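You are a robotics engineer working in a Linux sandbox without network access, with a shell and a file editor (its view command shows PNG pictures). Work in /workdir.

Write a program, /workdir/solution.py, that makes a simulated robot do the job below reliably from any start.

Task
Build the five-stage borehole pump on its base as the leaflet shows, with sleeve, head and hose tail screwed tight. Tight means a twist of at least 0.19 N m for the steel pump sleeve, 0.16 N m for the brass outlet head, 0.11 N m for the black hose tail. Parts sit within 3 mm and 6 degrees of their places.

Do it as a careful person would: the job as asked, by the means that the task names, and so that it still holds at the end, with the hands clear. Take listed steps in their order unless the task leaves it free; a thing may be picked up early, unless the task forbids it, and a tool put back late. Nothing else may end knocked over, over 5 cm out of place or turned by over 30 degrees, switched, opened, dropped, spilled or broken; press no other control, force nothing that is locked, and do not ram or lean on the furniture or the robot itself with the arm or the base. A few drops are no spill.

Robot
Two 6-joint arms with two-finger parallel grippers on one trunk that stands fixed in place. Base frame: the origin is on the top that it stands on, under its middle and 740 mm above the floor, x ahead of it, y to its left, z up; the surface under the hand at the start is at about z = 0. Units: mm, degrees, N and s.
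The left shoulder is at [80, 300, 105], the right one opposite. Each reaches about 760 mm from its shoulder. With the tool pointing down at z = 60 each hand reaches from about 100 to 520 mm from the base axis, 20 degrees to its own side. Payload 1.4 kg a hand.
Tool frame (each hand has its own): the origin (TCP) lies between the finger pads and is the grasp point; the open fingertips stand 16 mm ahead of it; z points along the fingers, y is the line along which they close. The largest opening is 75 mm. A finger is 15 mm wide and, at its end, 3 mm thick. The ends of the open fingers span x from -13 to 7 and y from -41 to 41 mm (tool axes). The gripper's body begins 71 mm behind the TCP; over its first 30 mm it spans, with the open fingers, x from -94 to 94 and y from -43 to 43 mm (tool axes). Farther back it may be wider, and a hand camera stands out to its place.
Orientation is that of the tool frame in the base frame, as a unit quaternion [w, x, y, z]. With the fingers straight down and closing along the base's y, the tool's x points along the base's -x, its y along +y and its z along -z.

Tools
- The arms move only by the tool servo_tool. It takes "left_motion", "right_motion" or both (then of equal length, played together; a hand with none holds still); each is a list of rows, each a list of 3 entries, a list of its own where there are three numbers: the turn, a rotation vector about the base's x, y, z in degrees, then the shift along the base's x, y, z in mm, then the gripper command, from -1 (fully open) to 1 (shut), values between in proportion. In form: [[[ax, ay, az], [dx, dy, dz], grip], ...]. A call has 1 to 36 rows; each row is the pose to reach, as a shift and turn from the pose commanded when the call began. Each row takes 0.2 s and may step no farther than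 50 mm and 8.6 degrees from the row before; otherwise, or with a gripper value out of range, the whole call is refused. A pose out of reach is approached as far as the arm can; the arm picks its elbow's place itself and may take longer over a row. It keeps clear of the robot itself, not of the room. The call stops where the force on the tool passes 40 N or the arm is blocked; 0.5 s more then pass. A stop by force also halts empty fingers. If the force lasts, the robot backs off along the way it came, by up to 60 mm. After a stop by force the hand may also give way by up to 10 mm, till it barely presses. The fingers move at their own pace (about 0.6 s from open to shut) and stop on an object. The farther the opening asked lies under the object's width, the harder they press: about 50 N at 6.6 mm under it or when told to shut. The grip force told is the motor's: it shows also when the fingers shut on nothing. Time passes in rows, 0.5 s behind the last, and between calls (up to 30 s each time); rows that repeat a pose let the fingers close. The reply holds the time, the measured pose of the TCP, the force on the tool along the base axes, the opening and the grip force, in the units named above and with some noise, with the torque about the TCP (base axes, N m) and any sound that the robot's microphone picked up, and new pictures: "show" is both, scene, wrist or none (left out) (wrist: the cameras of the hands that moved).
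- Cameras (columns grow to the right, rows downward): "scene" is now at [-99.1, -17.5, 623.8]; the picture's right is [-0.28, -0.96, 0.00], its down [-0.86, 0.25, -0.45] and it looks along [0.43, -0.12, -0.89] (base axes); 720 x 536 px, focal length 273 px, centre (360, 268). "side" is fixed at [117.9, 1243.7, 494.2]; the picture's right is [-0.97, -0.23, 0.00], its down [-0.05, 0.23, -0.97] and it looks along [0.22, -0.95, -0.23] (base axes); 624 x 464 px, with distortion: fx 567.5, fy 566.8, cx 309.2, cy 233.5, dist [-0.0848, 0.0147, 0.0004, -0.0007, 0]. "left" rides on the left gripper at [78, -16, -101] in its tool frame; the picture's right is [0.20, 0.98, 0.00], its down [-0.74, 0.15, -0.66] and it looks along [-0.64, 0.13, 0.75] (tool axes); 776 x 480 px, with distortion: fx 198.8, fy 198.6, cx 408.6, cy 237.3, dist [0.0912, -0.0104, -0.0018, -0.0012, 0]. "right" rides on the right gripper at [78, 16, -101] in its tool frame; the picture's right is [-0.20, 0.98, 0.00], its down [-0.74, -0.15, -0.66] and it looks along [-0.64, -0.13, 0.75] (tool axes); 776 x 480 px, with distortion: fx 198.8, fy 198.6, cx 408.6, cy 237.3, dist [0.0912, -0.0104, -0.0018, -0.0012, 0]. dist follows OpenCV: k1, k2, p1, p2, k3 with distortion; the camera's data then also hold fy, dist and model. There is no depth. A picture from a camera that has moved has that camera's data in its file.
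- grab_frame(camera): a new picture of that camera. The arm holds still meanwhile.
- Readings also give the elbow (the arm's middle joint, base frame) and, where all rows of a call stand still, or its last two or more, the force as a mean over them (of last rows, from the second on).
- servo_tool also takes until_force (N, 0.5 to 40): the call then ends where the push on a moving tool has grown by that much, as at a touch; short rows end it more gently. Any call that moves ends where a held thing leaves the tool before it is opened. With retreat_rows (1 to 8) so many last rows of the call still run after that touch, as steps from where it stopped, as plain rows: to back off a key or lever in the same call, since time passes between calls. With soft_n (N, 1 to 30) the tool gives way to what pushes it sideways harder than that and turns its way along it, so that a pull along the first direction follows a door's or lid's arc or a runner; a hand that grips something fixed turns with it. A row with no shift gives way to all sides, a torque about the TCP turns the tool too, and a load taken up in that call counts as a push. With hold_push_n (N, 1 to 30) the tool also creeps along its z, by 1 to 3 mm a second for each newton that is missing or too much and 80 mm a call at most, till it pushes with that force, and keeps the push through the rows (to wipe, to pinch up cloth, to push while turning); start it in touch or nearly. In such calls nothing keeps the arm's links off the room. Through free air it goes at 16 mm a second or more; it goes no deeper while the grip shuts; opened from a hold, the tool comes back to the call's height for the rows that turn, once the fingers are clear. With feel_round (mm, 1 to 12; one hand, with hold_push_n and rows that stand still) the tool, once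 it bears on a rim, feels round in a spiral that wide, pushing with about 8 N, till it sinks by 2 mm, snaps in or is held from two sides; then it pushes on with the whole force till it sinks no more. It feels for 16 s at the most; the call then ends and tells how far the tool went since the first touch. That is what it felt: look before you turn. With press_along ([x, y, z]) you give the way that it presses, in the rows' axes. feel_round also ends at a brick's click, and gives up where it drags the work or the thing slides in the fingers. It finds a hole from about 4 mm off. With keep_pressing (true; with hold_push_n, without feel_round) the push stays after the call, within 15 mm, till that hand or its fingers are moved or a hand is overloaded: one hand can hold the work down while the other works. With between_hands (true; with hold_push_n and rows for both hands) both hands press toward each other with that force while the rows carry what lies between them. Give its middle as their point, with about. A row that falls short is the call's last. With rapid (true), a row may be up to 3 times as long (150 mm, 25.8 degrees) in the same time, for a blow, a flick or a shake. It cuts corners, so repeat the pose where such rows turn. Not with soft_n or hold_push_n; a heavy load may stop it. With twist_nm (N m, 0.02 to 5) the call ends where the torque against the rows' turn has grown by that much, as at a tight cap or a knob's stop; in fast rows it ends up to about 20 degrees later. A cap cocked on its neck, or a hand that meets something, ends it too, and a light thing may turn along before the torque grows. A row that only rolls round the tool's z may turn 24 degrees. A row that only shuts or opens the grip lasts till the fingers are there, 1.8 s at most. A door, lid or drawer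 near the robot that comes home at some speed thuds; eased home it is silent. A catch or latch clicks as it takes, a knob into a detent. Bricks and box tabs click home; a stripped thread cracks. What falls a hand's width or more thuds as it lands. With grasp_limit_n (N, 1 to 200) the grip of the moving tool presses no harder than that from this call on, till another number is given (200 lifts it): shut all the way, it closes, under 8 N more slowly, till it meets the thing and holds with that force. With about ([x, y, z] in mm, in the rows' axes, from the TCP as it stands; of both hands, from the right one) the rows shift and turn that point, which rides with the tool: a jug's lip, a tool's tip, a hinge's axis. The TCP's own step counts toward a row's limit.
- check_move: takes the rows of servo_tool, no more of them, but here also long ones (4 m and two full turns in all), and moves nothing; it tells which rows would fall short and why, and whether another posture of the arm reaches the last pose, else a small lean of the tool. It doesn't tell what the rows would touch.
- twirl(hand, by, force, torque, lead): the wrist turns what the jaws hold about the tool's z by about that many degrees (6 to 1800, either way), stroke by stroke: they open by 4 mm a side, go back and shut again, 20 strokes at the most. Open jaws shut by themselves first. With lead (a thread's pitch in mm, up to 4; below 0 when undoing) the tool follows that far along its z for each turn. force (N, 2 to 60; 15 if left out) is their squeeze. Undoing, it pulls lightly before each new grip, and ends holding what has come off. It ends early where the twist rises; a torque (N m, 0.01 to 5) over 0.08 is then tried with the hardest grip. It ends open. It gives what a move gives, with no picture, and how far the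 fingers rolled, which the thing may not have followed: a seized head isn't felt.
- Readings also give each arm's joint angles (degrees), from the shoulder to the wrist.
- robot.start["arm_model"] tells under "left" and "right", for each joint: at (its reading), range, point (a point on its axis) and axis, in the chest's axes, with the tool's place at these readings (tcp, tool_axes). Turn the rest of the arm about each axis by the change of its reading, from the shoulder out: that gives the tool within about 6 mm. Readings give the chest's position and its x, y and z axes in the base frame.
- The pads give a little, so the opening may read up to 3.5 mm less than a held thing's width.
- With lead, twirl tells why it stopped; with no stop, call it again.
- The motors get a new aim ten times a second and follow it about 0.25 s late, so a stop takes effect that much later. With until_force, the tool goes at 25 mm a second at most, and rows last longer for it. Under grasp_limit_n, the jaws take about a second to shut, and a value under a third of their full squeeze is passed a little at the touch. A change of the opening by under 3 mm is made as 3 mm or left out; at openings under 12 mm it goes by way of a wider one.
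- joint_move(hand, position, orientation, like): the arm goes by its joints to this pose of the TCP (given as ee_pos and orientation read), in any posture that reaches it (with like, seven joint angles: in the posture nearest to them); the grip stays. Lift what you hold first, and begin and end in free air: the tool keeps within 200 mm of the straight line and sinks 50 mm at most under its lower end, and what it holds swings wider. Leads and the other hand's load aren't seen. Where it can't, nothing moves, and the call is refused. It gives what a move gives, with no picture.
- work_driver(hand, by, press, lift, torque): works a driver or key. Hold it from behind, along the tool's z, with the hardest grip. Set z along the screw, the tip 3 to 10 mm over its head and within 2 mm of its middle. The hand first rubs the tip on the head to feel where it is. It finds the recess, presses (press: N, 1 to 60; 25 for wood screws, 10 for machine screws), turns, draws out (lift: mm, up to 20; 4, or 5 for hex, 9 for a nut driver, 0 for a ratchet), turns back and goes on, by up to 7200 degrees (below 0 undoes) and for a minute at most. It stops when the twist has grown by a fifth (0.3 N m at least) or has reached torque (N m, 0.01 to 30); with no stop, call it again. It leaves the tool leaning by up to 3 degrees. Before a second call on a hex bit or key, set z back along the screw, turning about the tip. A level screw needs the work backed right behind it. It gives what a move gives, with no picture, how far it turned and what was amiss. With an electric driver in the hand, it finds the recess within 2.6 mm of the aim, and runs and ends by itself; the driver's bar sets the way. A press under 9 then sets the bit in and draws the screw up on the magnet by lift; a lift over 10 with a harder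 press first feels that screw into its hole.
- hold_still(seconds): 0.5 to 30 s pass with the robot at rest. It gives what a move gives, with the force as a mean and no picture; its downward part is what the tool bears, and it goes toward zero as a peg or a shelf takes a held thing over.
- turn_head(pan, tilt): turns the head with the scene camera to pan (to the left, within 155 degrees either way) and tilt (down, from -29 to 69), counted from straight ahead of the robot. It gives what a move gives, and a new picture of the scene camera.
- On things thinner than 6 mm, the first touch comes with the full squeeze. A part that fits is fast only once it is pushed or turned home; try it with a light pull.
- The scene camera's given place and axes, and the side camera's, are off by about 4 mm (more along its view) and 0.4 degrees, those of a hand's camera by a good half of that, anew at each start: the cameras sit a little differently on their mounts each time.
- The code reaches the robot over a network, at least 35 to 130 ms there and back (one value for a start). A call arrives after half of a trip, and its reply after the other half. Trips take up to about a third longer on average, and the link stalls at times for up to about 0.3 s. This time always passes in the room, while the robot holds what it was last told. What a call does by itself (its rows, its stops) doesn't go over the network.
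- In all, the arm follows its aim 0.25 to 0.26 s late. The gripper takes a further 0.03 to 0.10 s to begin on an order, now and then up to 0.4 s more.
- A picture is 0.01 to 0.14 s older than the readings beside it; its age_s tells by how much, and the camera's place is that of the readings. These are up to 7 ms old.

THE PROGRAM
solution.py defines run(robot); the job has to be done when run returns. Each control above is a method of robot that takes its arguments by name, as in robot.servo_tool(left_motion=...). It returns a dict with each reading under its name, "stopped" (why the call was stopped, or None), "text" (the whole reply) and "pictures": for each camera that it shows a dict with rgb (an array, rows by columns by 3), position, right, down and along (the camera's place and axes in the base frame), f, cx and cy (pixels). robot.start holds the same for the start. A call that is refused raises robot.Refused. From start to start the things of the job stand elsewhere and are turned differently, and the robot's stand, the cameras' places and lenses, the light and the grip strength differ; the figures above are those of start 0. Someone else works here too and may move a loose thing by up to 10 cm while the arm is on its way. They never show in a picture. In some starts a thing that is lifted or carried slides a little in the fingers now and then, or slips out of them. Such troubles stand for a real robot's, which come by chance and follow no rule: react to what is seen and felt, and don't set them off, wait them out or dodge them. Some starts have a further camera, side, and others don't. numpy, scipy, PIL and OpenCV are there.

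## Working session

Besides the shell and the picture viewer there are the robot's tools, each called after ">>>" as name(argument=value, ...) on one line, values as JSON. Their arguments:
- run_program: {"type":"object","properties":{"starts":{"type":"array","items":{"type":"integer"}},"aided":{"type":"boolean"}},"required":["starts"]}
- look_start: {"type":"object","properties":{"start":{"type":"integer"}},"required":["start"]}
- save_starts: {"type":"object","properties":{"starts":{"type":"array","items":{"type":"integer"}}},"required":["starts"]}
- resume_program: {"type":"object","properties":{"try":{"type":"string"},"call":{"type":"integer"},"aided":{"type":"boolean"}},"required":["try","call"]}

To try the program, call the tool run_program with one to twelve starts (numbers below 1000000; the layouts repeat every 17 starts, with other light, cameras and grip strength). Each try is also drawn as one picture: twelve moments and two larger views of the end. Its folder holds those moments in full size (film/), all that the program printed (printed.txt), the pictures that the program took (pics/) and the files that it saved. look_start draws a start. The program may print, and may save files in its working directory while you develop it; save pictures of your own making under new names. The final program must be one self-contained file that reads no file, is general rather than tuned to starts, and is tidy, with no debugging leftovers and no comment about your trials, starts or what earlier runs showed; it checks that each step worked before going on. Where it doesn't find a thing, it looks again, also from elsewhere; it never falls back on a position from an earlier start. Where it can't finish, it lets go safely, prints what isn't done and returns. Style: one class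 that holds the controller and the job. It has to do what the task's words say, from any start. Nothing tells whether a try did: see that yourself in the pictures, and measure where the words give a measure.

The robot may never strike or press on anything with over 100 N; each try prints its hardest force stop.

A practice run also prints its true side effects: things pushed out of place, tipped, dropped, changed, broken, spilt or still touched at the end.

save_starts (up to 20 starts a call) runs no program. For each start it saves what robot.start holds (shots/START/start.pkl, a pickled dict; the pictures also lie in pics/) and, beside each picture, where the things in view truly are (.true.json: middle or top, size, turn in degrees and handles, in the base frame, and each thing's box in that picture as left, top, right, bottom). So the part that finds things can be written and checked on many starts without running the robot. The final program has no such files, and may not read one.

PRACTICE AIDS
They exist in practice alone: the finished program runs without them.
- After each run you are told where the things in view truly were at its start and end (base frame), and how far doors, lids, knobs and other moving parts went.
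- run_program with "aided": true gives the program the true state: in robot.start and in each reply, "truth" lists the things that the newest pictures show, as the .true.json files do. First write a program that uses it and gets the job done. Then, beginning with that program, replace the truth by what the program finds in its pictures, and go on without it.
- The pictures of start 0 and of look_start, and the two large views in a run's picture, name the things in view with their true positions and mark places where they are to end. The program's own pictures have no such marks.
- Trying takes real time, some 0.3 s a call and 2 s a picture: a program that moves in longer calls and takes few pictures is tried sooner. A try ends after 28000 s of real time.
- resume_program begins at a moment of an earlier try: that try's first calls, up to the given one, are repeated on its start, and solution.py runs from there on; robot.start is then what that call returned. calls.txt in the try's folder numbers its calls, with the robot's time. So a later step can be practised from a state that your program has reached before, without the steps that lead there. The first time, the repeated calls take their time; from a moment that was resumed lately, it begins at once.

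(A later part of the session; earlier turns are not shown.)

```bash
cd /workdir/dev/src; sed -n 331,611p d_job.py
```

```text
        rows, columns = view.hidden.shape
        ground = on_level(view, np.mgrid[:rows:4, :columns:4].transpose(1, 2, 0)[..., ::-1], 10)
        near = np.min([norm(ground[..., :2] - other.points[0][:2], axis=2) for other in self.arms], 0) < 720
        near &= (ground[..., 0] > 20) & (abs(ground[..., 1] - self.base[1, 3]) < 600)
        near &= norm(ground - view.frame[:3, 3], axis=2) < 2 * view.frame[2, 3]
        region = cv2.resize(near.astype(np.uint8), None, fx=4, fy=4)[:rows, :columns]
        wood = bare_wood(view)
        if arm is None:
            big, self.furniture = find_furniture(view)
            region *= 1 - big
            bare = sample(wood.astype(np.float32), project(view, BENCH)) > 0.3
            self.bare = 10 * cv2.distanceTransform(np.pad(bare, 1).astype(np.uint8), cv2.DIST_L2, 5)[1:-1, 1:-1]
        clutter = np.where(view.hidden, 0.3, ~wood).astype(np.float32)
        needed = [kind for kind, _ in self.remaining()]
        found = [part for kind in sorted(set(needed))
                 for part in spot_parts(view, kind, region, clutter, kind == "sleeve" or kind in self.dropped)]
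        view.hidden |= 1 - region
        found += [part for part in self.parts if part.score == CLOSE_LOOK
                  or visible(view, project(view, rims(part.kind, part.frame))).mean() < 0.85]
        self.parts = []
        for part in sorted(found, key=lambda part: -part.score - (part.kind == "sleeve")):
            spot = middle(part.kind, part.frame) * [1, 1, 0]
            gap = min((clearance(spot[None], np.array(footprint(other))) for other in self.parts), default=np.inf)
            mistaken = sum(kind == part.kind and norm(place - spot) < 20 for kind, place in self.misses) > 1
            likely = part.score > 0.9 + max(abs(spot[1] - self.base[1, 3]) - 460, 0) / 200 and not mistaken
            if likely and gap > 0.5 * radius(part.kind) and len(self.loose(part.kind)) < needed.count(part.kind):
                self.parts.append(part)

    def search(self, kind):
        """Looks for a part from the head and then, till one shows, from the hands."""
        self.park()
        self.survey()
        behind = self.base[:3, 3] + 150 * unit(self.base[:3, 3] + [100, 0, 0])
        spots = [place for name, place in self.misses[-1:] if name == kind] + [behind]
        for spot in spots + list(box([450, 250], [0, 250, -250, 480, -480], [0])):
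            for arm in self.nearest_first(spot)[:1 + (spot is behind)]:
                swings = () if self.loose(kind) else (0, 30, -30, 55, -55)
                if any(self.peer(arm, spot, 140, 200, 12, swing) for swing in swings):
                    self.survey(arm)
                    self.park(arm)

    def locate(self, arm, part, slack):
        """The part as the hand's camera sees it, or None. One that may have fallen is tried in all its lies."""
        view, kind = self.look(arm), part.kind
        tipped = 3 if kind in self.dropped and kind != "sleeve" else 0.5

        def seen(frame):
            askew = slack / 2 if abs(frame[2, 2]) < 0.9 else 0.01
            turns = UP * np.array([-8, -4, 0, 4, 8] if askew > 2.5 else [0])[:, None]
            return find_part(view, kind, frame, [slack, slack, 2, tipped, tipped, askew], turns)

        found = [seen(part.frame)]
        if slack > 5 and not self.at_pump(part.frame) and (kind in self.dropped or found[0].score < 0.5):
            trials = [resting(kind, middle(kind, part.frame), *lie) for lie in lies(kind)]
            trials.sort(key=lambda frame: -match_map(view, lone(kind), frame, 36).max())
            found += [seen(frame) for k, frame in enumerate(trials) if k < 3 or abs(frame[2, 2]) > 0.99]
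        best = max(found, key=lambda result: result.score + 0.03 * (result is found[0]))
        return best if best.score > 0.42 and likeness(view, kind, best.frame) > 0.1 else None

    # ------------------------------------------------------------ picking up and setting down

    def grasps(self, part, choices):
        """Ways to take the part, each with its cost. choices: (arm, the pads' height, pitch, cost)."""
        kind, posts = part.kind, self.posts(without=part)
        width = 2 * radius(kind) if fallen(part) else GRIPS[kind][1]
        opening = min(width + 20, FULL_OPENING)
        least = max(40, self.top() + 15 - part.frame[2, 3] if self.at_pump(part.frame) else 0)
        ends = [np.eye(4), end_for_end(kind)][:1 + (kind == "sleeve")]
        if kind == "sleeve" and self.top_end is not None:
            ends = [end for end in ends if (part.frame @ end)[:3, 2] @ self.top_end > -0.3]
        ways = []
        for arm, pads, pitch, cost in choices:
            hand, obstacles = hand_points(arm, opening), self.obstacles(arm, part)
            for end, spin in product(ends, range(0, 360, 10)):
                grip = end @ spun(spin) @ hold(pads, pitch)
                tool = part.frame @ grip
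                points = apply(tool, hand)
                if abs(tool[2, 1]) > 0.6 or not off_bench(points, hand) or clearance(points, posts) < 2:
                    continue
                low = joints_for(arm, tool)
                rise = max(least, rims(kind, part.frame)[..., 2].max() - apply(tool, PAD)[2] + 32)
                high = None if low is None else joints_for(arm, pose(UP * rise) @ tool, low)
                if high is None:
                    continue
                room = min(self.room(arm, joints, obstacles, opening) for joints in (low, high))
                strain = max(abs(low[3]) - 70, 0) + abs(low[4] - 90) / 6 + abs(low[5]) / 10 + max(50 - high[2], 0) / 3
                strain += norm(tool[:2, 3] - arm.points[0][:2]) / 40 + 60 * abs(tool[2, 1]) + 3 * max(16 - room, 0)
                strain += 15 * sum(abs(high - joints).max() < 8 for joints in self.failures)
                if room > 2:
                    ways.append(SimpleNamespace(arm=arm, part=part, grip=grip, end=end, width=width, opening=opening,
                                                high=high, rise=rise, cost=cost + strain, stuck=False))
        return ways

    def easiest(self, ways):
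        """The easiest grasp, with a liking for parts that the pump will be in the way of as it grows."""
        def cost(way):
            beyond = way.part.frame[:2, 3] - self.base[:2, 3]
            return way.cost - 40 * (beyond[0] > 20 and norm(beyond) < 210)

        return min(ways, key=cost, default=None)

    def fitters(self, kind, seat):
        """The holds with which this part can be fitted, each with a cost."""
        low, (pads, _, pitches) = seat + 45 * (kind == "sleeve"), GRIPS[kind]
        poses = [(self.top() + 22, 0), (low, 0)]
        if kind == "impeller":
            poses += list(product((low, self.top()), (-32, 32)))
        choices = []
        for arm, (rank, pitch) in product(self.arms, enumerate(pitches)):
            tools = (self.over_base(arm, *where) @ hold(pads, pitch) for where in poses)
            if all(joints_for(arm, tool) is not None for tool in tools):
                choices.append((arm, pads, pitch, 6 * rank + norm(self.base[:2, 3] - arm.points[0][:2]) / 40))
        return choices

    def movers(self, part, cost=35):
        """The holds with which this part can at least be moved, or be stood up if it has fallen over."""
        pads, _, pitches = GRIPS[part.kind]
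        if fallen(part):
            holds = [(WAISTS[part.kind], side * pitch, pitch) for side in (1, -1) for pitch in range(40, 181, 6)]
        elif part.kind == "sleeve":
            holds = [(pads, pitch, cost) for pitch in pitches] + [(*end, cost + 25) for end in SLEEVE_ENDS]
        else:
            holds = [(pads, pitch, cost) for pitch in (45, 35, 25, 15, 5)]
        return [(arm, *way) for arm in self.arms for way in holds]

    def settle(self, arm, grasp):
        """Brings the open hand the last few millimetres to where it is to grip."""
        for _ in range(4):
            self.glide(arm, grasp, pace=4, touching=True)
            miss = offset(tool_at(arm), grasp)
            if norm(miss[:2]) < 2.5 and abs(miss[2]) < 1.5:
                break

    def hover(self, way):
        """Brings the open hand over the part, by sight. False if the part isn't there or needs another grasp."""
        arm, part = way.arm, way.part
        for slack in (10, 4, 4):
            seen = self.locate(arm, part, slack)
            if seen is None:
                self.misses.append((part.kind, middle(part.kind, part.frame) * [1, 1, 0]))
                return False
            alike = seen.frame[:3, 2] @ part.frame[:3, 2] > 0.9
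            tipping = np.cross(part.frame[:3, 2], seen.frame[:3, 2])
            part.frame = pose(seen.frame[:3, 3], rot(np.degrees(tipping)) @ part.frame[:3, :3])
            grasp = part.frame @ way.grip
            above = pose(UP * way.rise) @ grasp
            if not alike or any(joints_for(arm, tool, arm.joints, 1.5) is None for tool in (grasp, above)):
                self.parts.append(SimpleNamespace(kind=part.kind, frame=grounded(seen), score=CLOSE_LOOK))
                return False
            if norm(offset(above, tool_at(arm))[:2]) < 5:
                break
            self.glide(arm, above)
        return True

    def pick(self, way):
        """Takes the part and lifts it. False, with the hand empty and above the part, if that fails."""
        arm, part = way.arm, way.part
        arm.grip = jaws(FULL_OPENING)
        self.failures.append(way.high)
        ready = self.travel(arm, way.high) and self.hover(way)
        self.forget(part)
        if not ready:
            return False
        grasp = part.frame @ way.grip
        arm.grip = jaws(way.opening)
        self.glide(arm, pose(UP * 18) @ grasp, pose(UP * 8) @ grasp)
        self.settle(arm, grasp)
        self.set_jaws(arm, 0)
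        if abs(arm.opening - way.width + 1.5) < 4:
            frame = squared(inv(tool_at(arm)) @ part.frame @ way.end)
            arm.held = SimpleNamespace(kind=part.kind, width=min(arm.opening, way.width - 1), frame=frame)
            self.glide(arm, pose(UP * 15) @ grasp, pace=6, touching=True)
            self.glide(arm, pose(UP * way.rise) @ grasp, touching=self.at_pump(part.frame))
            if tool_at(arm)[2, 3] > grasp[2, 3] + way.rise / 2:
                self.failures.pop()
                return True
            way.stuck = True
        arm.held = None
        self.set_jaws(arm, FULL_OPENING)
        self.glide(arm, pose(UP * way.rise) @ grasp)
        return False

    def clear_spots(self, kind, arms):
        """Places on the bench with room for a part, well apart, those handiest for these arms first."""
        spots, posts = BENCH.reshape(-1, 3), self.posts()
        gaps = np.minimum((norm(spots[:, None, :2] - posts[:, :2], axis=2) - posts[:, 2]).min(1), self.bare.ravel() + 8)
        gaps -= max(radius(kind), height(kind) / 2)
        reach = np.min([norm(spots - arm.points[0], axis=1) for arm in arms], 0)
        order, chosen = np.argsort(abs(reach - 370) / 6 - np.minimum(gaps, 60)), []
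        for spot in spots[order[gaps[order] > 12]]:
            if all(norm(spot - other) > 35 for other in chosen):
                chosen.append(spot)
                yield spot

    def releases(self, arm, arms):
        """Poses in which the hand can leave its part on the bench, upright ones first, each with how it will lie."""
        kind, obstacles, hand = arm.held.kind, self.obstacles(arm), hand_points(arm, FULL_OPENING)
        sides = [(sign * tilt,) * 2 for tilt in TILTS[kind] for sign in (1, -1)]
        tipping = 0 if kind == "sleeve" else bearing((height(kind) / 2, radius(kind)))
        flops = [(sign * tilt, 0) for tilt in np.arange(10, tipping - 1, 10) for sign in (1, -1)]
        for tilt, rest in [(0, 0)] + flops + sides:
            if not off_bench(apply(resting(kind, (0, 0), tilt) @ inv(arm.held.frame), hand), hand):
                continue
            for spot in islice(self.clear_spots(kind, arms), 120):
                for swing in SWINGS[::-1] if rest else SWINGS:
                    toward = bearing(spot - arm.points[0]) + swing
                    frame = resting(kind, spot, tilt, toward)
                    low = joints_for(arm, frame @ inv(arm.held.frame), margin=6)
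                    if low is None or self.room(arm, low, obstacles, FULL_OPENING) < 12:
                        continue
                    high = joints_for(arm, pose(UP * 50) @ frame @ inv(arm.held.frame), low, margin=6)
                    if high is not None:
                        yield frame, high, SimpleNamespace(kind=kind, frame=resting(kind, spot, rest, toward), score=2)
                        if not rest:
                            break

    def set_down(self, arm, fitters=()):
        """Puts the held part on a clear place of the bench, from where it is easy to go on with it."""
        kind, options, arm.local = arm.held.kind, [], np.zeros(3)
        known = kind == "sleeve" and self.top_end is not None
        for frame, high, part in islice(self.releases(arm, [fitter[0] for fitter in fitters] or [arm]), 30):
            if known:
                self.top_end = part.frame[:3, 2]
            ways = self.grasps(part, fitters if fitters and not fallen(part) else self.movers(part))
            cost = min((way.cost for way in ways), default=200) + 150 * fallen(part)
            options.append((cost + len(options), frame, high, part))
            if min(option[0] for option in options) < (245 if fallen(part) else 35 if fitters else 60) + len(options):
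                break
        if not options:
            raise RuntimeError("there is no room to set a part down")
        _, frame, high, part = min(options, key=lambda option: option[0])
        if known:
            self.top_end = part.frame[:3, 2]
        if not self.travel(arm, high):
            raise RuntimeError("the arm was stopped on its way")
        self.check_hold(arm, self.look(arm), 2.5)
        tool = frame @ inv(arm.held.frame)
        self.glide(arm, pose(UP * 12) @ tool)
        self.glide(arm, pose(UP * -5) @ tool, pace=4, touching=True)
        self.let_go(arm)
        self.glide(arm, pose(UP * 50) @ tool)
        self.parts.append(part)
        self.in_doubt = False

    def make_room(self, part):
        """A grasp of a loose part that keeps the hand from this one, or None. The bench round it is kept free."""
        others, self.parts = [other for other in self.parts if other is not part], [part]
        ways = self.grasps(part, self.movers(part))
        self.parts += others
        self.bare[norm(BENCH - part.frame[:3, 3], axis=2) < 170] = 0
        for way in sorted(ways, key=lambda way: way.cost)[:12]:
            hand = apply(part.frame @ way.grip, hand_points(way.arm, way.opening))
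            for other in (other for other in others if clearance(hand, np.array(footprint(other))) < 3):
                if moves := self.grasps(other, self.movers(other)):
                    return self.easiest(moves)
        return None

    def fetch(self, kind, seat):
        """Gets a part into a hand that can fit it, by way of a better place or lie on the bench if need be."""
        fitters = self.fitters(kind, seat)
        for attempt in range(10):
            self.search(kind)
            wanted = self.loose(kind)
            if not wanted:
                self.in_doubt = True
                raise RuntimeError("it is nowhere to be seen")
            direct = [way for part in wanted if not fallen(part) for way in self.grasps(part, fitters)]
            way = self.easiest(direct)
            if way is None or way.cost > 55:
                relays = [way for part in wanted for way in self.grasps(part, self.movers(part, 50 + 10 * attempt))]
                way = self.easiest(direct + relays)
            way = way or self.make_room(wanted[0])
            if way is None:
                self.forget(wanted[0])
                self.misses.append((kind, middle(kind, wanted[0].frame) * [1, 1, 0]))
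            elif self.pick(way):
                if any(way is other for other in direct):
                    return way.arm
                self.set_down(way.arm, fitters if way.part.kind == kind else ())
        raise RuntimeError("it can't be picked up")
```

```bash
cd /workdir/dev/src; cat e_job.py
```

```text
    # ------------------------------------------------------------ fitting

    def top(self):
        return max(z + height(kind) for kind, z in self.built)

    def at_pump(self, frame, reach=45):
        return bool(norm((frame - self.base)[:2, 3]) < reach)

    def over_base(self, arm, level, swing=0.0):
        """The frame of a part on the pump's axis, turned to suit this arm."""
        return pose(self.base[:3, 3] + UP * level) @ spun(self.facing(arm) + swing)

    def part_at(self, arm):
        return tool_at(arm) @ arm.held.frame

    def level(self, arm):
        """The height of the held part's foot."""
        return self.part_at(arm)[2, 3]

    def swing(self, arm):
        """How far the hand is turned about the pump's axis from facing it."""
        return bearing(rot(-UP * (self.facing(arm) + 90)) @ tool_at(arm)[:3, 1])

    def tool_for(self, arm, level, swing=0.0, aside=(0, 0)):
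        """The tool's frame that puts the held part upright on the pump's axis."""
        return pose((*aside, 0)) @ self.over_base(arm, level, swing) @ inv(arm.held.frame)

    def check_hold(self, arm, view, slack):
        """Corrects the part's place in the hand by the hand's own picture, searching wider if it matches badly."""
        frame, view.frame = view.frame, arm.mount
        pivot = pose(UP * apply(inv(arm.held.frame), PAD)[2])
        model, best = shape([(arm.held.kind, -pivot[2, 3])]), None
        for reach, turns in ((slack, (0, -2 * slack, 2 * slack)), (5, range(-30, 31, 5))):
            found = find(view, model, arm.held.frame @ pivot, [reach, 0.3, reach, 0.2, max(turns) / 2, 0.2],
                         [(0, turn, 0) for turn in turns], 8)
            best = found if best is None or found.score > best.score + 0.06 else best
            if best.score > 0.45:
                break
        view.frame = frame
        if best.score > 0.3:
            arm.held.frame = squared(best.frame @ inv(pivot))

    def watch_pose(self, watcher, arm, level):
        """Joints at which the other hand's camera sees the seat from the side, or None."""
        poses = [joints_for(arm, self.tool_for(arm, level + rise, swing))
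                 for rise, swing in ((20, 0), (0, -34), (0, 34), (-60, 0))]
        worker = [arm_points(arm, joints, FULL_OPENING) for joints in [arm.joints] + poses if joints is not None]
        obstacles = self.posts(), cKDTree(np.vstack(worker))
        side = np.sign(self.facing(watcher) - self.facing(arm))
        aims = (32, 44), (-32, 44), (32, 56), (0, 44)
        for far, apart, (askew, pitch) in product((170, 210, 260, 330), (90, 75, 105, 60), aims):
            sight = self.facing(arm) + side * apart
            axes = rot(UP * (sight - side * askew)) @ leaning(pitch)
            camera = self.base[:3, 3] + UP * (level + 0.2 * far) - far * heading(sight)
            joints = joints_for(watcher, pose(camera - axes @ watcher.mount[:3, 3], axes))
            if joints is not None and self.room(watcher, joints, obstacles) > 28:
                return joints
        return None

    def mark(self, level):
        """A model of what shows of the pump below this height, with its origin there."""
        shown = [(kind, z - level) for kind, z in self.built if z + height(kind) > level - 110 and kind != "valve"]
        if any(kind == "sleeve" for kind, _ in shown):
            shown = [(kind, z) for kind, z in shown if kind in THREADS]
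        return shape(shown)

    def compare(self, view, kind, part, level):
        """Where a part that was found in a view lies against the pump there, and the weight of that; or None."""
        gate = self.base @ pose(UP * level)
        paint_part(view.hidden, view, kind, part.frame, 2)
        view.field = None
        mark = find(view, self.mark(level), gate, [2.5, 2.5, 2.5, 0.4, 0.4, 0.01], tries=8)
        if min(part.score, mark.score) < 0.3:
            return None
        ray = np.r_[unit(gate[:3, 3] - view.frame[:3, 3]), 0, 0, 0]
        spread = inv(part.weight) + inv(mark.weight) + 25 * np.outer(ray, ray)
        return gate @ inv(mark.frame) @ part.frame, inv(spread + np.diag([0.15, 0.15, 0.3, 0.3, 0.3, 9]) ** 2)

    def sight(self, arm, eyes, level):
        """Measures the held part against the pump at this height, and corrects the arm by that."""
        kind, measures = arm.held.kind, []
        for eye in eyes:
            view = self.look(eye)
            if eye is arm:
                self.check_hold(arm, view, 1.5)
                part = SimpleNamespace(frame=self.part_at(arm), score=1, weight=np.diag([25, 25, 4, 0.2, 0.2, 1]))
            else:
                part = find(view, lone(kind), self.part_at(arm), [2.5, 2.5, 2.5, 1.5, 1.5, 0.01], tries=8)
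            measures.append(self.compare(view, kind, part, level))
        step = fused(measures, self.part_at(arm), [3, 3, 3, 1.5, 1.5, 0.01])
        arm.held.frame = squared(inv(tool_at(arm)) @ nudged(self.part_at(arm), np.r_[0, 0, 0, step[3:]]))
        arm.local = arm.local + step[:3]

    def bring(self, arm, rim):
        """Takes the held part to above the pump, and the other hand to where it sees the rim.

        Returns the hands that watch.
        """
        watcher, top = self.other(arm), self.top()
        self.check_hold(arm, self.look(arm), 2.5)
        overs = [self.over_base(arm, top + 24) @ pose(axes=rot([0, -lean, 0])) for lean in (0, 5, 10, 15)]
        goals = [joints for over in overs if (joints := joints_for(arm, over @ inv(arm.held.frame))) is not None]
        if not goals or not self.travel(arm, goals[0]):
            raise RuntimeError("the hand can't bring it over the pump")
        post = self.watch_pose(watcher, arm, rim)
        eyes = [arm, watcher] if post is not None and self.travel(watcher, post) else [arm]
        self.check_hold(arm, self.look(arm), 2.5)
        self.glide(arm, self.tool_for(arm, top + 12))
        self.sight(arm, eyes if rim > top - 30 else [arm], top)
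        return eyes

    def off_axis(self, arm, aside=(0, 0)):
        return norm((self.part_at(arm) - self.base)[:2, 3] - aside)

    def centre(self, arm, eyes, rim, aside):
        """Holds the part just over a rim and lines it up by sight."""
        for _ in range(3):
            if not self.glide(arm, self.tool_for(arm, rim + 5, aside=aside), pace=5, touching=True):
                raise RuntimeError("the hand can't hold it square")
            self.sight(arm, eyes, rim)
            if self.off_axis(arm, aside) < 1.3:
                break

    def enter(self, arm, eyes, rim, depth):
        """Pecks with the held part at a rim till its foot gets that far below it.

        The head and the tail have no shaft to guide them and tip in the fingers if they catch the rim, so they are
        pressed less and are looked at again.
        """
        unguided = arm.held.kind in ("head", "tail")
        for attempt in range(12):
            aside = 0.3 * max(attempt - 2, 0) * heading(137 * attempt) - heading(self.facing(arm))
            aside = aside[:2] * (0.5 if unguided else 1)
            self.centre(arm, eyes, rim, aside)
            self.glide(arm, self.tool_for(arm, rim - depth - (5 if unguided else 8), 0, aside), pace=3, touching=True)
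            if unguided:
                self.sight(arm, eyes, rim)
            square = not unguided or self.off_axis(arm) < 2 and tilt_of(self.part_at(arm)) < 4
            if self.level(arm) < rim - depth and square:
                return True
        return False

    def key(self, arm):
        """Turns the impeller to and fro on the shaft's shoulder till it drops onto the hexagon."""
        for swing in (0, 11, 22, 33, 12, -6, -17, -28, -36, -14, 8, 28, 0):
            self.glide(arm, self.tool_for(arm, HEXAGON_TOP - 11, swing), pace=8, touching=True)
            if self.level(arm) < HEXAGON_TOP - 5:
                return True
        return False

    def lowest(self, arm, seat):
        """How low the hand can take the part, with its palm clear of the shaft and its camera of the bench."""
        if arm.held.kind != "sleeve":
            tool = self.tool_for(arm, 0)
            return max(seat, SHAFT_TOP - tool[2, 3] - min(62 / max(-tool[2, 2], 0.1), 86))
        for level in np.arange(seat, seat + 55, 5):
            tool = self.tool_for(arm, level)
            camera = apply(tool, hand_blocks(arm, 60)[-2])
            if joints_for(arm, tool) is not None and clearance(camera, self.posts()) > 10:
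                return level
        return seat + 55

    def lower(self, arm, seat, press=5):
        """Guides the part down to its seat, or as far as the hand can, easing it off where it catches."""
        goal, swing, stalls = self.lowest(arm, seat), self.swing(arm), 0
        press *= goal == seat
        while self.level(arm) > goal + 2.5 and stalls < 6:
            before, stride = self.level(arm), 12 if stalls else 28
            aside = -(1 + stalls / 3) * heading(self.facing(arm) + 40 * (stalls % 3 - 1) * (stalls > 0))[:2]
            if stalls:
                swing -= 8 * np.sign(swing)
                self.glide(arm, self.tool_for(arm, before + 4, swing, aside), pace=5, touching=True)
            self.glide(arm, self.tool_for(arm, max(goal - press, before - stride), swing, aside), pace=6, touching=True)
            stalls = stalls + 1 if self.level(arm) > before - 3 else 0
        return stalls < 6

    def fit_part(self, arm, rest):
        """Puts the held part on the pump and lets go of it. Returns the hands that can see it there."""
        kind, top = arm.held.kind, self.top()
        rim = {"strainer": SHAFT_FOOT, "diffuser": rest + 8.3, "tail": SEATS["head"] + height("head")}.get(kind, top)
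        eyes = self.bring(arm, rim)
        self.in_doubt = True
        if rim < top and not self.lower(arm, rim + 12, 0):
            raise RuntimeError("it doesn't go over the shaft")
        if not self.enter(arm, eyes, rim, min(5, (rim - rest) / 2.5)):
            raise RuntimeError("it doesn't find its way in")
        if kind == "impeller" and not self.key(arm):
            raise RuntimeError("it doesn't take the hexagon")
        if not self.lower(arm, rest):
            raise RuntimeError("it doesn't slide home")
        self.let_go(arm)
        self.back_off(arm)
        return eyes

    def let_go(self, arm):
        width, arm.held = arm.held.width, None
        self.set_jaws(arm, width + 25)

    def back_off(self, arm):
        """Draws the open hand away from the pump."""
        tool = tool_at(arm)
        back, across = -unit(tool[:3, 2] * [1, 1, 0]), tool[:3, 1]
        for rise, lean in ((14, 0), (10, 6), (6, 12), (6, 20)):
            first, last = np.r_[UP * 4 + back * 20, -across * lean / 4], np.r_[UP * rise + back * 70, -across * lean]
            if self.glide(arm, nudged(tool, first), nudged(tool, last)):
                break
        arm.local = np.zeros(3)

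    def draw_off(self, arm):
        """Lifts the held part straight off the pump. False if it doesn't come."""
        clear, stalls = self.top() + 8, 0
        while self.level(arm) < clear and stalls < 3:
            before, part = self.level(arm), self.over_base(arm, self.level(arm), 0.6 * self.swing(arm))
            if tilt_of(self.part_at(arm)) > 8:
                part = self.part_at(arm)
            self.glide(arm, pose(UP * min(25, clear + 8 - before)) @ part @ inv(arm.held.frame), pace=6, touching=True)
            stalls += self.level(arm) < before + 3
        return self.level(arm) > self.top() + 2

    def strays(self, view, kind, rest, least):
        """Matches better than least for a part that hangs on the pump above its seat, or sits cocked."""
        tips = box(*[[-30, -15, 0, 15, 30]] * 2, [0])
        found = [find_part(view, kind, self.base @ pose(UP * level), [5, 5, 6, 15, 15, 0.01], tips)
                 for level in np.arange(rest, max(self.top(), rest) + 10, 15)]
        return [part for part in found
                if part.score > least and part.frame[2, 3] > rest - 12 and likeness(view, kind, part.frame) > 0.5]

    def inspect(self, kind, rest, eyes=()):
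        """The part as the hands' cameras see it on the pump, or None if it isn't there.

        eyes are the hands that saw it put there. Without them the hands go to look, and only a clear sight counts.
        """
        place, clear, faint, strays = self.base @ pose(UP * rest), [], [], []
        model = shape([(kind, 0)], [(name, z - rest) for name, z in self.built[-2:]])
        looks = [(self.base[:3, 3], back, rest + height(kind) + 25, 38) for back in (110, 160, 220)]
        for eye in eyes or [arm for arm in self.arms if any(self.peer(arm, *look) for look in looks)]:
            view = self.look(eye)
            part = find(view, model, place, [3, 3, 4, 2, 2, 0.01], tries=8)
            plain = part.score > 0.55 and likeness(view, kind, part.frame) > 0.25
            if not plain:
                strays += self.strays(view, kind, rest, max(part.score + 0.05, 0.48))
            (clear if plain else faint).append(self.compare(view, kind, part, rest + min(height(kind), 30)))
        if not any(clear) and (strays or not eyes or not any(faint)):
            return max(strays, key=lambda stray: stray.score, default=None)
        frame = nudged(place, fused(clear if any(clear) else faint, place, [2, 2, 9, 5, 5, 0.01]))
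        return SimpleNamespace(kind=kind, frame=frame, score=CLOSE_LOOK)

    # ------------------------------------------------------------ screwing

    def stroke_plan(self, kind, lift=6):
        """The arm, hold and swing that turn the part farthest in one stroke, and can then lift it that much."""
        level = SEATS[kind] + RUNS[kind]
        for swing, arm, pitch in product((50, 42, 34, 26), self.nearest_first(self.base[:3, 3]), (46, 52, 58)):
            grip = hold(THREADS[kind][0], pitch)
            poses = [(level + 6, -swing), (level + 6, swing), (level + lift, 0)]
            if all(joints_for(arm, self.over_base(arm, *where) @ grip, margin=6) is not None for where in poses):
                return arm, grip, swing
        raise RuntimeError("no hand can turn it")

    def reach_round(self, arm, grip, swing, opening):
        """Brings the open hand round the uppermost part of the pump."""
        level = self.built[-1][1]
        gate, tool = self.base @ pose(UP * level), self.over_base(arm, level, swing) @ grip
        joints = joints_for(arm, pose(UP * 6 - 50 * heading(self.facing(arm) + swing)) @ tool, margin=2)
        arm.grip = jaws(FULL_OPENING)
        if joints is None or not self.travel(arm, joints):
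            raise RuntimeError("the hand can't get to it")
        seen = find(self.look(arm), self.mark(level), gate, [3, 3, 3, 0.5, 0.5, 0.01], tries=8)
        if seen.score > 0.3:
            arm.local = arm.local + (gate - seen.frame)[:3, 3]
        arm.grip = jaws(opening)
        self.glide(arm, tool, pace=10)

    def arc(self, arm, grip, level, first, last, **options):
        turns = np.linspace(first, last, int(abs(last - first) / 6) + 2)[1:]
        return self.glide(arm, *[self.over_base(arm, level, turn) @ grip for turn in turns], **options)

    def twist(self, arm):
        """The torque about the pump's axis with which the part resists being screwed on."""
        return arm.moment[2] + np.cross(tool_at(arm)[:3, 3] - self.base[:3, 3], arm.force)[2] / 1000

    def recentre(self, arm, grip):
        """Corrects the arm by its hold: with the fingers shut on the part, the pump's axis lies midway between them."""
        tool = tool_at(arm)
        across = unit(tool[:3, 1] * [1, 1, 0])
        arm.local = arm.local - 0.7 * across * (across @ (tool @ inv(grip) - self.base)[:3, 3])

    def take_hold(self, arm, grip, level, swing, width, squeeze):
        """Swings the open hand to the start of a stroke and grips the part."""
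        self.arc(arm, grip, level, self.swing(arm), swing, pace=35)
        self.settle(arm, self.over_base(arm, level, swing) @ grip)
        self.set_jaws(arm, 0, grasp_limit_n=squeeze)
        if abs(arm.opening - width) > 7:
            raise RuntimeError("the fingers miss it")
        self.recentre(arm, grip)

    def stroke(self, arm, grip, level, swing, goal, step):
        """Turns the gripped part on, in short steps once it resists. Returns how far, and the greatest twist."""
        at, most = swing, 0.0
        while at > -swing and most < goal:
            last, at = at, max(at - step, -swing)
            self.arc(arm, grip, level, last, at, pace=30, touching=True)
            if self.twist(arm) > 0.14:
                self.play([(arm, [arm.aim] * 5)])
                most = max(most, self.twist(arm))
                step = 6 if most > 0.14 else step
        return swing - at, most

    def screw(self, kind):
        """Turns the part down stroke by stroke, till two holds in a row meet a twist well over that asked for.

        Returns the arm and the turns made, which are None if the part never came tight.
        """
        _, width, squeeze, tight = THREADS[kind]
        goal, opening = 2 * tight + 0.1, min(width + 22, FULL_OPENING)
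        self.park()
        arm, grip, swing = self.stroke_plan(kind)
        self.reach_round(arm, grip, swing, opening)
        turns, firm, twist = 0.0, 0, 0.0
        while firm < 2 and turns < THREAD_TURNS + 2:
            level = SEATS[kind] + RUNS[kind] * max(1 - turns / THREAD_TURNS, 0)
            self.take_hold(arm, grip, level, swing, width, HARDEST if 0.14 < twist < goal else squeeze)
            step = 6 if twist > 0.14 else 20 if turns > 1.5 else 34
            turned, twist = self.stroke(arm, grip, level, swing, goal, step)
            turns += turned / 360
            firm = firm + 1 if twist > goal else 0
            if twist < 0.14:
                self.recentre(arm, grip)
            self.set_jaws(arm, opening)
        self.set_jaws(arm, FULL_OPENING, grasp_limit_n=HARDEST)
        self.back_off(arm)
        return arm, turns if firm >= 2 else None

    def unscrew(self, kind):
        """Turns the part back, at the end under a light pull, till it comes free. Returns the arm that holds it."""
        self.park()
        arm, grip, swing = self.stroke_plan(kind, SHAFT_TOP + 15 - SEATS[kind])
        self.reach_round(arm, grip, -swing, FULL_OPENING)
        for turns in np.arange(0, THREAD_TURNS + 2, swing / 180):
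            level = SEATS[kind] + RUNS[kind] * min(turns / THREAD_TURNS, 1)
            pull = 16 * (turns > THREAD_TURNS - 0.6)
            self.take_hold(arm, grip, level, -swing, THREADS[kind][1], HARDEST)
            frame = squared(inv(tool_at(arm)) @ self.over_base(arm, level, self.swing(arm)))
            self.arc(arm, grip, level + pull, -swing, swing, pace=20, touching=True)
            if (tool_at(arm) @ frame)[2, 3] > level + 6:
                arm.held = SimpleNamespace(kind=kind, width=arm.opening, frame=frame)
                return arm
            self.recentre(arm, grip)
            self.set_jaws(arm, FULL_OPENING)
        raise RuntimeError("it doesn't come off")

    # ------------------------------------------------------------ the steps

    def prepare(self):
        """Finds the base and calibrates both arms on it."""
        if self.base is None:
            self.drive([(arm, [PARKED]) for arm in self.arms])
            for arm in self.arms:
                self.find_fingers(arm)
        for pan, tilt in ((0, 54), (15, 60), (-15, 48)):
            if self.base is None:
                self.call("turn_head", pan=pan, tilt=tilt)
                self.base = find_base(self.look())
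        if self.base is None:
            raise RuntimeError("the pump's base is nowhere to be seen")
        self.survey()
        for arm in self.arms:
            self.learn_arm(arm)
        if not self.prepared():
            raise RuntimeError("a hand's camera doesn't find the base")

    def prepared(self):
        return all(len(arm.sights) > 1 for arm in self.arms)

    def add(self, kind, seat):
        """Fits the next part and looks at the result. If it doesn't sit right, it is taken off again."""
        rest, part = seat + RUNS.get(kind, 0), None
        if not self.in_doubt:
            part = self.inspect(kind, rest, self.fit_part(self.fetch(kind, seat), rest))
        if part is None or not sits(part, rest):
            self.park()
            part = self.inspect(kind, rest)
        if part is not None and (sits(part, rest) or not self.take_off(part, seat)):
            self.built.append((kind, rest))
            self.misses, self.failures = [], []
        self.in_doubt = False

    def take_off(self, part, seat):
        """Moves a part that doesn't sit right to the bench. False if its thread holds it after all.

        Only one end of the sleeve takes the head's thread; in the other the head drops onto the rim.
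        """
        kind = part.kind
        sunk = part.frame[2, 3] < seat + 1.2 and tilt_of(part.frame) < 4
        self.parts.append(part)
        self.park()
        way = self.easiest(self.grasps(part, self.fitters(kind, seat)) or self.grasps(part, self.movers(part)))
        if way is None or not self.pick(way):
            self.parts = [other for other in self.parts if not self.at_pump(other.frame)]
            if way and way.stuck and kind in THREADS and tilt_of(part.frame) < 4:
                return False
            raise RuntimeError("it sits badly and can't be taken off")
        self.reversed = kind == "head" and bool(sunk)
        self.set_down(way.arm, self.fitters(kind, seat))
        return True

    def tighten(self, kind):
        """Screws the uppermost part home. Unless it took its full turns, its height is checked by sight."""
        arm, turns = self.screw(kind)
        self.built.pop()
        self.in_doubt = True
        if turns is None:
            raise RuntimeError("its thread doesn't take")
        if turns < THREAD_TURNS - 0.5:
            part = self.inspect(kind, SEATS[kind], [arm])
            if part is None or not sits(part, SEATS[kind]):
                raise RuntimeError("it binds before it is home")
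        self.built.append((kind, SEATS[kind]))
        self.in_doubt = False

    def turn_sleeve_over(self):
        """Takes the sleeve off and lays it down to be fitted the other way up; the spider is then checked again."""
        arm = self.unscrew("sleeve")
        self.built.pop()
        self.reversed, self.in_doubt = False, True
        if not self.draw_off(arm):
            raise RuntimeError("the sleeve sticks on the stages")
        arm.held.frame = squared(arm.held.frame @ end_for_end("sleeve"))
        self.top_end = np.zeros(3)
        self.set_down(arm, self.fitters("sleeve", SEATS["sleeve"]))
        self.built.pop()
        self.in_doubt = True

    def recover(self):
        """Empties the hands safely and takes them clear."""
        for arm in sorted(self.arms, key=lambda arm: arm.held is not None):
            near = self.base is not None and self.at_pump(tool_at(arm))
            if arm.held and (not near or self.draw_off(arm)):
                self.set_down(arm)
            else:
                arm.held = None
                self.set_jaws(arm, FULL_OPENING, grasp_limit_n=HARDEST)
                if near:
                    self.back_off(arm)
            self.park(arm)
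        self.misses = []

    def unscrewed(self):
        """The uppermost part, if it has yet to be screwed tight."""
        kind, z = self.built[-1]
        return kind if kind in THREADS and z > SEATS[kind] else None

    def advance(self):
        """Does the next thing that the pump needs."""
        if not self.prepared():
            self.prepare()
        elif self.unscrewed():
            self.tighten(self.unscrewed())
        elif self.reversed and not self.in_doubt:
            self.turn_sleeve_over()
        else:
            self.add(*self.remaining()[0])

    def build(self):
        trouble, tries, best = None, 0, 0
        while (self.remaining() or self.unscrewed()) and tries < 24:
            tries, best = 0 if len(self.built) > best else tries + 1, max(best, len(self.built))
            try:
                if trouble:
                    self.recover()
                trouble = None
                self.advance()
            except RuntimeError as error:
                trouble, tries = error, tries + 2
        for _ in range(3):
            with suppress(RuntimeError):
                self.recover()
                break
        undone = [f"screw the {self.unscrewed()} tight"] * bool(self.unscrewed())
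        undone += [f"fit the {kind}" for kind, _ in self.remaining()]
        reason = trouble or "it doesn't sit right"
        print(f"Not done: {', '.join(undone)} ({reason})." if undone else "The pump is built.")


def run(robot):
    PumpBuilder(robot).build()
```

```bash
cd /workdir/dev; cat trail.py x20.py brief.sh ed.py lst.py; cat show.py; cat t43.py
```

```text
# ======================= practice only =======================
import pickle,time,sys,traceback,copy,os,glob
np.set_printoptions(precision=1,suppress=True,linewidth=220)
KIND={'strainer ring':'strainer','orange stage impeller':'impeller','grey diffuser':'diffuser','white bearing spider':'spider','red check valve':'valve','steel pump sleeve':'sleeve','brass outlet head':'head','black hose tail':'tail'}
LOG=dict(views=[],finds=[],calls=[],marks=[],first=0)
_find=find
def find(view,model,prior,slack,turns=(np.zeros(3),),tries=4):
    r=_find(view,model,prior,slack,turns,tries)
    if hasattr(view,'no'):
        LOG['finds'].append(dict(view=view.no,frame=view.frame.copy(),hidden=cv2.imencode('.png',view.hidden)[1],model=model,prior=prior.copy(),slack=slack,turns=turns,tries=tries,res=copy.copy(r)))
    return r
class Spy:
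    def __init__(s,robot): s.r=robot;s.start=robot.start;s.n=0;s.truth=None;s.clock=robot.start.get('clock',0);s.Refused=robot.Refused
    def __getattr__(s,name):
        def f(**k):
            o=getattr(s.r,name)(**k);s.n+=1;s.last=o;s.clock=o.get('clock',s.clock)
            if o.get('truth') is not None and o.get('pictures'): s.truth=o['truth']
            LOG['calls'].append((name,k,{a:b for a,b in o.items() if a not in('pictures','text')}))
            if o.get('stopped'): print('   STOPPED',s.n,o['stopped'][:110])
            if o.get('heard'): print('   HEARD',s.n,o.get('heard'))
            return o
        return f
class Dev(PumpBuilder):
    def look(s,arm=None):
        v=super().look(arm);v.no=len(LOG['views']);v.cam=arm.name if arm else 'scene'
        LOG['views'].append(dict(png=cv2.imencode('.jpg',v.rgb.astype(np.uint8),[1,97,cv2.IMWRITE_JPEG_SAMPLING_FACTOR,cv2.IMWRITE_JPEG_SAMPLING_FACTOR_444])[1],cam=v.cam,call=s.robot.n,frame=v.frame.copy(),focal=v.focal,centre=v.centre,dist=v.dist,hidden=cv2.imencode('.png',v.hidden)[1],truth=s.robot.truth,built=list(s.built),base=s.base))
        return v
    def say(s,*a): print(f'[{s.robot.n} {s.robot.clock:.0f}s v{len(LOG["views"])-1} f{len(LOG["finds"])-1}]',*a,flush=True)
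    def where(s,arm):
        p=s.part_at(arm) if arm.held else tool_at(arm);R=rot(-UP*s.facing(arm))
        return f"{arm.name[0]} {R@(p[:3,3]-s.base[:3,3])} tilt {np.degrees(R@p[:3,2])[:2] if arm.held else ''} F {R@arm.force} o {arm.opening}"
    def true(s,kind=None,near=30):
        T=[t for t in s.robot.truth or [] if norm(np.array(t['centre'][:2])-s.base[:2,3])<near and (kind is None or KIND.get(t['name'])==kind)]
        return ' '.join(f"TRUE {KIND.get(t['name'],t['name'])[:4]} {t['centre'][:2]} {t['foot_top_z']} y{t['yaw']} t{t['tilt']}" for t in sorted(T,key=lambda t:t['foot_top_z'][1])[-1:])
    def truly(s,kind,spot):
        T=[t for t in s.robot.truth or [] if KIND.get(t['name'])==kind]
        t=min(T,key=lambda t:norm(np.array(t['centre'][:2])-spot[:2]),default=None)
        return t and f"TRUE {t['centre']} y{t['yaw']} t{t['tilt']}"
    def keep(s):
        pickle.dump(({k:v for k,v in s.__dict__.items() if k!='robot'},s.robot.n),open(f'state_{s.robot.n}_{s.robot.clock:.2f}.pkl','wb'))
    def dump(s): pickle.dump(LOG,open('log.pkl','wb'))
def run(robot):
    sys.stdout=open('out.txt','w',buffering=1)
    if 'arm_model' in robot.start and robot.start.get('clock',0)<1: d=Dev(Spy(robot))
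    else:
        d=Dev.__new__(Dev);d.robot=Spy(robot);no=os.getcwd().split('start')[-1].split('_')[0]
        f=min(glob.glob(f'/workdir/runs/*_start{no}/state_*_*.pkl'),key=lambda f:abs(float(f[:-4].split('_')[-1])-robot.start['clock']))
        st,n=pickle.load(open(f,'rb'));d.__dict__.update(st);d.robot.n=LOG['first']=n;print('resumed',f,robot.start['clock'])
    t=time.time();c=time.process_time()
    try: experiment(d) if 'experiment' in globals() else d.build()
    except Exception: print(traceback.format_exc())
    finally: d.dump();print('sim',round(d.robot.clock),'real',round(time.time()-t),'cpu',round(time.process_time()-c))
def traced(name,after=None,before=None):
    f=getattr(PumpBuilder,name)
    def g(s,*a,**k):
        if before: before(s,*a,**k)
        r=f(s,*a,**k)
        if after: after(s,r,*a,**k)
        return r
    setattr(Dev,name,g)
def _advance(s):
    s.keep()
    s.say('=====',len(s.built)-2,s.unscrewed() and 'tighten' or s.remaining()[0][0],'DOUBT'*s.in_doubt,'REVERSED'*bool(s.reversed))
    try: PumpBuilder.advance(s)
    except RuntimeError as e: s.say('TROUBLE',e);s.dump();raise
Dev.advance=_advance
def _part(p): return f'{p.kind} {middle(p.kind,p.frame).round()} t{tilt_of(p.frame):.0f} b{bearing(p.frame[:3,2]):.0f} s{p.score:.2f}' if p else 'None'
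traced('glide',lambda s,r,arm,*a,**k: (not r and s.say('GLIDE FAILED',sys._getframe(2).f_code.co_name), k.get('touching') and getattr(s,'verbose',0) and s.say('    glide',s.where(arm))))
traced('travel',lambda s,r,arm,*a: not r and s.say('TRAVEL FAILED',sys._getframe(2).f_code.co_name))
traced('prepare',lambda s,r: s.say([(len(a.sights),a.offsets.round(1)) for a in s.arms],len(s.parts)))
traced('sight',lambda s,r,arm,*a: arm.held.kind in('head','tail') and s.say('   sight',s.where(arm),s.true(arm.held.kind)))
traced('pick',lambda s,r,way: r or s.say('PICK FAILED',way.arm.opening,'stuck'*way.stuck),lambda s,way: s.say(' pick',way.arm.name[0],f"h{np.degrees(np.arctan2(-way.grip[2,0]*way.end[2,2],-way.grip[2,2]*way.end[2,2])):.0f} c{way.cost:.0f}",_part(way.part)))
traced('locate',lambda s,r,arm,part,slack: (r is None or r.score<.5 or part.kind in s.dropped and slack>5) and s.say('  LOCATE',_part(r),s.truly(part.kind,middle(part.kind,part.frame))))
traced('set_down',lambda s,r,arm,*a: s.say(' SET DOWN',_part(s.parts[-1])))
traced('survey',lambda s,r,arm=None: arm and s.say(' HAND SURVEY',arm.name,len(s.parts)))
def _enter(s,arm,eyes,rim,depth): s.n0=s.robot.n
traced('enter',lambda s,r,arm,eyes,rim,depth: s.say(f'  enter {r} calls {s.robot.n-s.n0} rim {rim:.1f}',s.where(arm)),_enter)
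traced('lower',lambda s,r,arm,seat,*a: r or s.say(f'  LOWER FAILED {seat:.1f}',s.where(arm)))
traced('draw_off',lambda s,r,arm: s.say('  draw_off',r,s.where(arm)))
traced('inspect',lambda s,r,kind,rest,eyes=(): s.say('  inspect' if eyes else '  INSPECT',r and offset(r.frame,s.base@pose(UP*rest))[:5],r and round(r.score,2),s.true(kind)))
traced('stroke',lambda s,r,arm,grip,*a: s.say(f'   stroke {r[0]:.0f} tw {r[1]:.2f}',(tool_at(arm)@inv(grip))[:3,3]-s.base[:3,3]))
traced('take_hold',lambda s,r,arm,grip,level,swing,*a: swing<0 and s.say('   undo hold',(tool_at(arm)@inv(grip))[:3,3]-s.base[:3,3],arm.opening))
traced('screw',lambda s,r,kind: s.say('  screwed',kind,r[0].name,r[1]))
traced('unscrew',lambda s,r,kind: s.say('  unscrewed',s.where(r)))
traced('make_room',lambda s,r,part: s.say(' MAKE ROOM for',_part(part),'by',_part(r and r.part)))

def experiment(d):
    no=int(os.getcwd().split('start')[-1].split('_')[0])
    if not 200<=no<300: return d.build()
    rng=np.random.default_rng(no);d.prepare()
    kinds=['impeller','diffuser','head','tail','valve','strainer','spider']
    for kind in [kinds[(k+2*no)%7] for k in range(7)]:
        d.keep();d.say('=====',kind)
        try:
            d.__dict__.pop('loose',None)
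            arm=d.fetch(kind,SEATS[kind]);others=[middle(kind,p.frame) for p in d.loose(kind)];obstacles=d.obstacles(arm);goal=None
            for spot in islice(d.clear_spots(kind,d.arms),60):
                for _ in range(12):
                    axes=rot(UP*(bearing(spot-arm.points[0])+rng.uniform(-20,20)))@leaning(rng.uniform(75,100))@rot(UP*rng.choice([-1,1])*rng.uniform(90,112))
                    j=joints_for(arm,pose(spot+UP*95,axes),np.array([-bearing(spot-arm.points[0]),10,140,-40,90,0]))
                    if j is not None and d.room(arm,j,obstacles)>15: goal=j;break
                if goal is not None: break
            if goal is None: d.say('no place to drop');d.set_down(arm);continue
            d.travel(arm,goal);d.say(' DROP at',spot,tilt_of(d.part_at(arm)));d.let_go(arm);d.dropped.add(kind);d.park()
            d.loose=lambda k:[p for p in d.parts if p.kind==k and (k!=kind or all(norm(middle(k,p.frame)-o)>25 for o in others))]
            d.survey();d.say(' lies',d.truly(kind,spot),[_part(p) for p in d.loose(kind)])
            arm=d.fetch(kind,SEATS[kind]);d.check_hold(arm,d.look(arm),2.5);d.say(' GOT',d.truly(kind,tool_at(arm)[:3,3]),d.part_at(arm)[:3,3],tilt_of(d.part_at(arm)))
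            d.set_down(arm)
        except RuntimeError as e:
            d.say('TROUBLE',e);d.recover()
        d.__dict__.pop('loose',None);d.misses=[];d.failures=[]
#!/bin/sh
# brief.sh RUNNO [starts]: only the unusual lines
r=$1; shift
for d in ${@:-$(ls -d /workdir/runs/${r}_start* | sed 's/.*start//')}; do echo "== $d"; grep -E "FAILED|TROUBLE|LOCATE|SURVEY|STOPPED|HEARD|SET DOWN|screwed|enter False|calls [2-9][0-9]|calls 1[0-9][0-9]|^sim|ROOM|INSPECT|draw_off|DOUBT|REVERSED|Not done|Error|Traceback" /workdir/runs/${r}_start$d/out.txt | grep -v "screwed.* 3\.0" | sed 's/ v[0-9]* f[0-9]*\]/]/' | cut -c1-150; done
import glob
def sub(old,new,count=1):
    hits=[p for p in sorted(glob.glob('/workdir/dev/src/*.py')) if old in open(p).read()]
    assert len(hits)==1,(len(hits),old)
    s=open(hits[0]).read();assert s.count(old)==count,(s.count(old),old)
    open(hits[0],'w').write(s.replace(old,new))
"""lst.py RUN FROMCALL TOCALL : calls, views and finds"""
import sys
from show import *
import __main__
L=load(sys.argv[1]);a,b=int(sys.argv[2]),int(sys.argv[3])
for n in range(a,min(b,len(L['calls']))+1):
    name,k,o=L['calls'][n-1]
    if name=='servo_tool':
        for h in('left','right'):
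            if h+'_motion' in k: print(n,h[0],len(k[h+'_motion']),'g',round(k[h+'_motion'][-1][2],2),o[h+'_ee_pos'],[round(x,1) for x in o[h+'_joint angles'] ],'F',o[h+'_force'],o[h+'_moment'],'o',o[h+'_opening'],o['stopped'] or '')
    elif name!='grab_frame': print(n,name,k)
    for i,v in enumerate(L['views']):
        if v['call']==n:
            print(n,'view',i,v['cam'],' | '.join(f"f{j} {'fing' if f['model'].fixed is not None else f['model'].shown[-1][0][:5]} {f['res'].score:.2f} {offset(f['res'].frame,f['prior'])[:5].round(1)}" for j,f in enumerate(L['finds']) if f['view']==i))
"""show.py RUN COLS SIZE item...   item: fN (find N overlay), vN[:span[:z]] (view N round the pump), wN (whole view)"""
import sys,pickle,glob,numpy as np,cv2
from sol import *
from mont import mont
np.set_printoptions(precision=2,suppress=True,linewidth=200)
def load(run): return pickle.load(open(glob.glob(f'/workdir/runs/{run}*/log.pkl')[0] if not glob.glob(f'/workdir/runs/{run}/log.pkl') else f'/workdir/runs/{run}/log.pkl','rb'))
def view_of(L,n,f=None):
    d=L['views'][n];e=f or d
    return SimpleNamespace(rgb=cv2.imdecode(d['png'],1).astype(np.float32),frame=e['frame'].copy(),hidden=cv2.imdecode(e['hidden'],0),tones=None,field=None,focal=d['focal'],centre=d['centre'],dist=d['dist'])
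def zoom(view,centre,span,size,pts=(),text='',mask=False):
    C=view.frame[:3,3];a=unit(np.array(centre)-C);r=unit(np.cross(a,UP));d=np.cross(a,r);D=norm(centre-C)
    g=(np.arange(size)-size/2)*span/size;px=project(view,centre+g[None,:,None]*r+g[:,None,None]*d)
    im=np.clip(255*(np.clip(sample(view.rgb,px),0,255)/255)**.8,0,255).astype(np.uint8)[...,::-1].copy()
    if mask: im[cv2.Canny((sample(view.hidden.astype(np.float32),px)>.5).astype(np.uint8)*255,50,100)>0]=(255,200,0)
    for k,p in enumerate(pts):
        q=p-C;z=q@a
        for u,v in zip(q@r/z*D*size/span+size/2,q@d/z*D*size/span+size/2): cv2.circle(im,(int(u*16),int(v*16)),14,[(0,255,0),(255,0,255),(255,255,0)][k%3],-1,cv2.LINE_AA,4)
    cv2.putText(im,text,(3,14),0,.5,(0,255,255),1)
    return im
def draw(L,it,size):
    p=it[1:].split(':');n=int(p[0])
    if it[0]=='f':
        f=L['finds'][n];v=view_of(L,f['view'],f);F=f['res'].frame;P=in_picture(v,edges(f['model'],v,F),F)[0]
        A=apply(F,edges(f['model'],v,F)[:,:3]);c=(A.min(0)+A.max(0))/2
        return zoom(v,c,float(p[1]) if len(p)>1 else max(np.ptp(A,axis=0).max()*1.35,60),size,[P],f"{it} v{f['view']} {f['res'].score:.2f}",True)
    v=view_of(L,n);d=L['views'][n]
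    if it[0]=='w':
        im=v.rgb[...,::-1].astype(np.uint8);im=im if d['cam']=='scene' else im[::-1,::-1]
        return cv2.resize(im,None,fx=size/480,fy=size/480)
    top=max(z+height(k) for k,z in d['built'])
    return zoom(v,d['base'][:3,3]+UP*(float(p[2]) if len(p)>2 else top),float(p[1]) if len(p)>1 else 90,size,(),it+' '+d['cam'])
if __name__=='__main__':
    L=load(sys.argv[1]);mont([draw(L,it,int(sys.argv[3])) for it in sys.argv[4:]],int(sys.argv[2]),'/workdir/pics/a.png')
import pickle,sys,time
from sol import *
import sol
from mock import Mock
np.set_printoptions(precision=0,suppress=True,linewidth=200)
def st(f):
    s=Mock.__new__(Mock);s.__dict__.update(pickle.load(open(f,'rb'))[0]);s.out=[];return s
if __name__=='__main__':
    s=st('../runs/028_start115/state_543_1040.00.pkl')
    for p in s.parts: print(p.kind,middle(p.kind,p.frame),tilt_of(p.frame),bearing(p.frame[:3,2]),p.score)
    print(np.array(s.furniture)[:,:2].T)
    p=s.loose('impeller')[0]
    for fr in (p.frame,resting('impeller',middle('impeller',p.frame),144,176)):
        p.frame=fr
        W=s.grasps(p,s.movers(p));print(len(W),[(w.arm.name[0],round(w.cost)) for w in W][:20])
        a=s.arms[0];hand=hand_points(a,62)
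        for pitch in (-95,-105,-115,-125,-135,-145):
            out=[]
            for spin in range(0,360,10):
                tool=p.frame@spun(spin)@hold(4,pitch)
                if abs(tool[2,1])<.05:
                    P=apply(tool,hand);low=joints_for(a,tool)
                    out.append((spin,round(P[:,2].min()),round(P[hand[:,2]<-30,2].min()),round(clearance(P,s.posts(without=p))),low))
            print(pitch,out)
```

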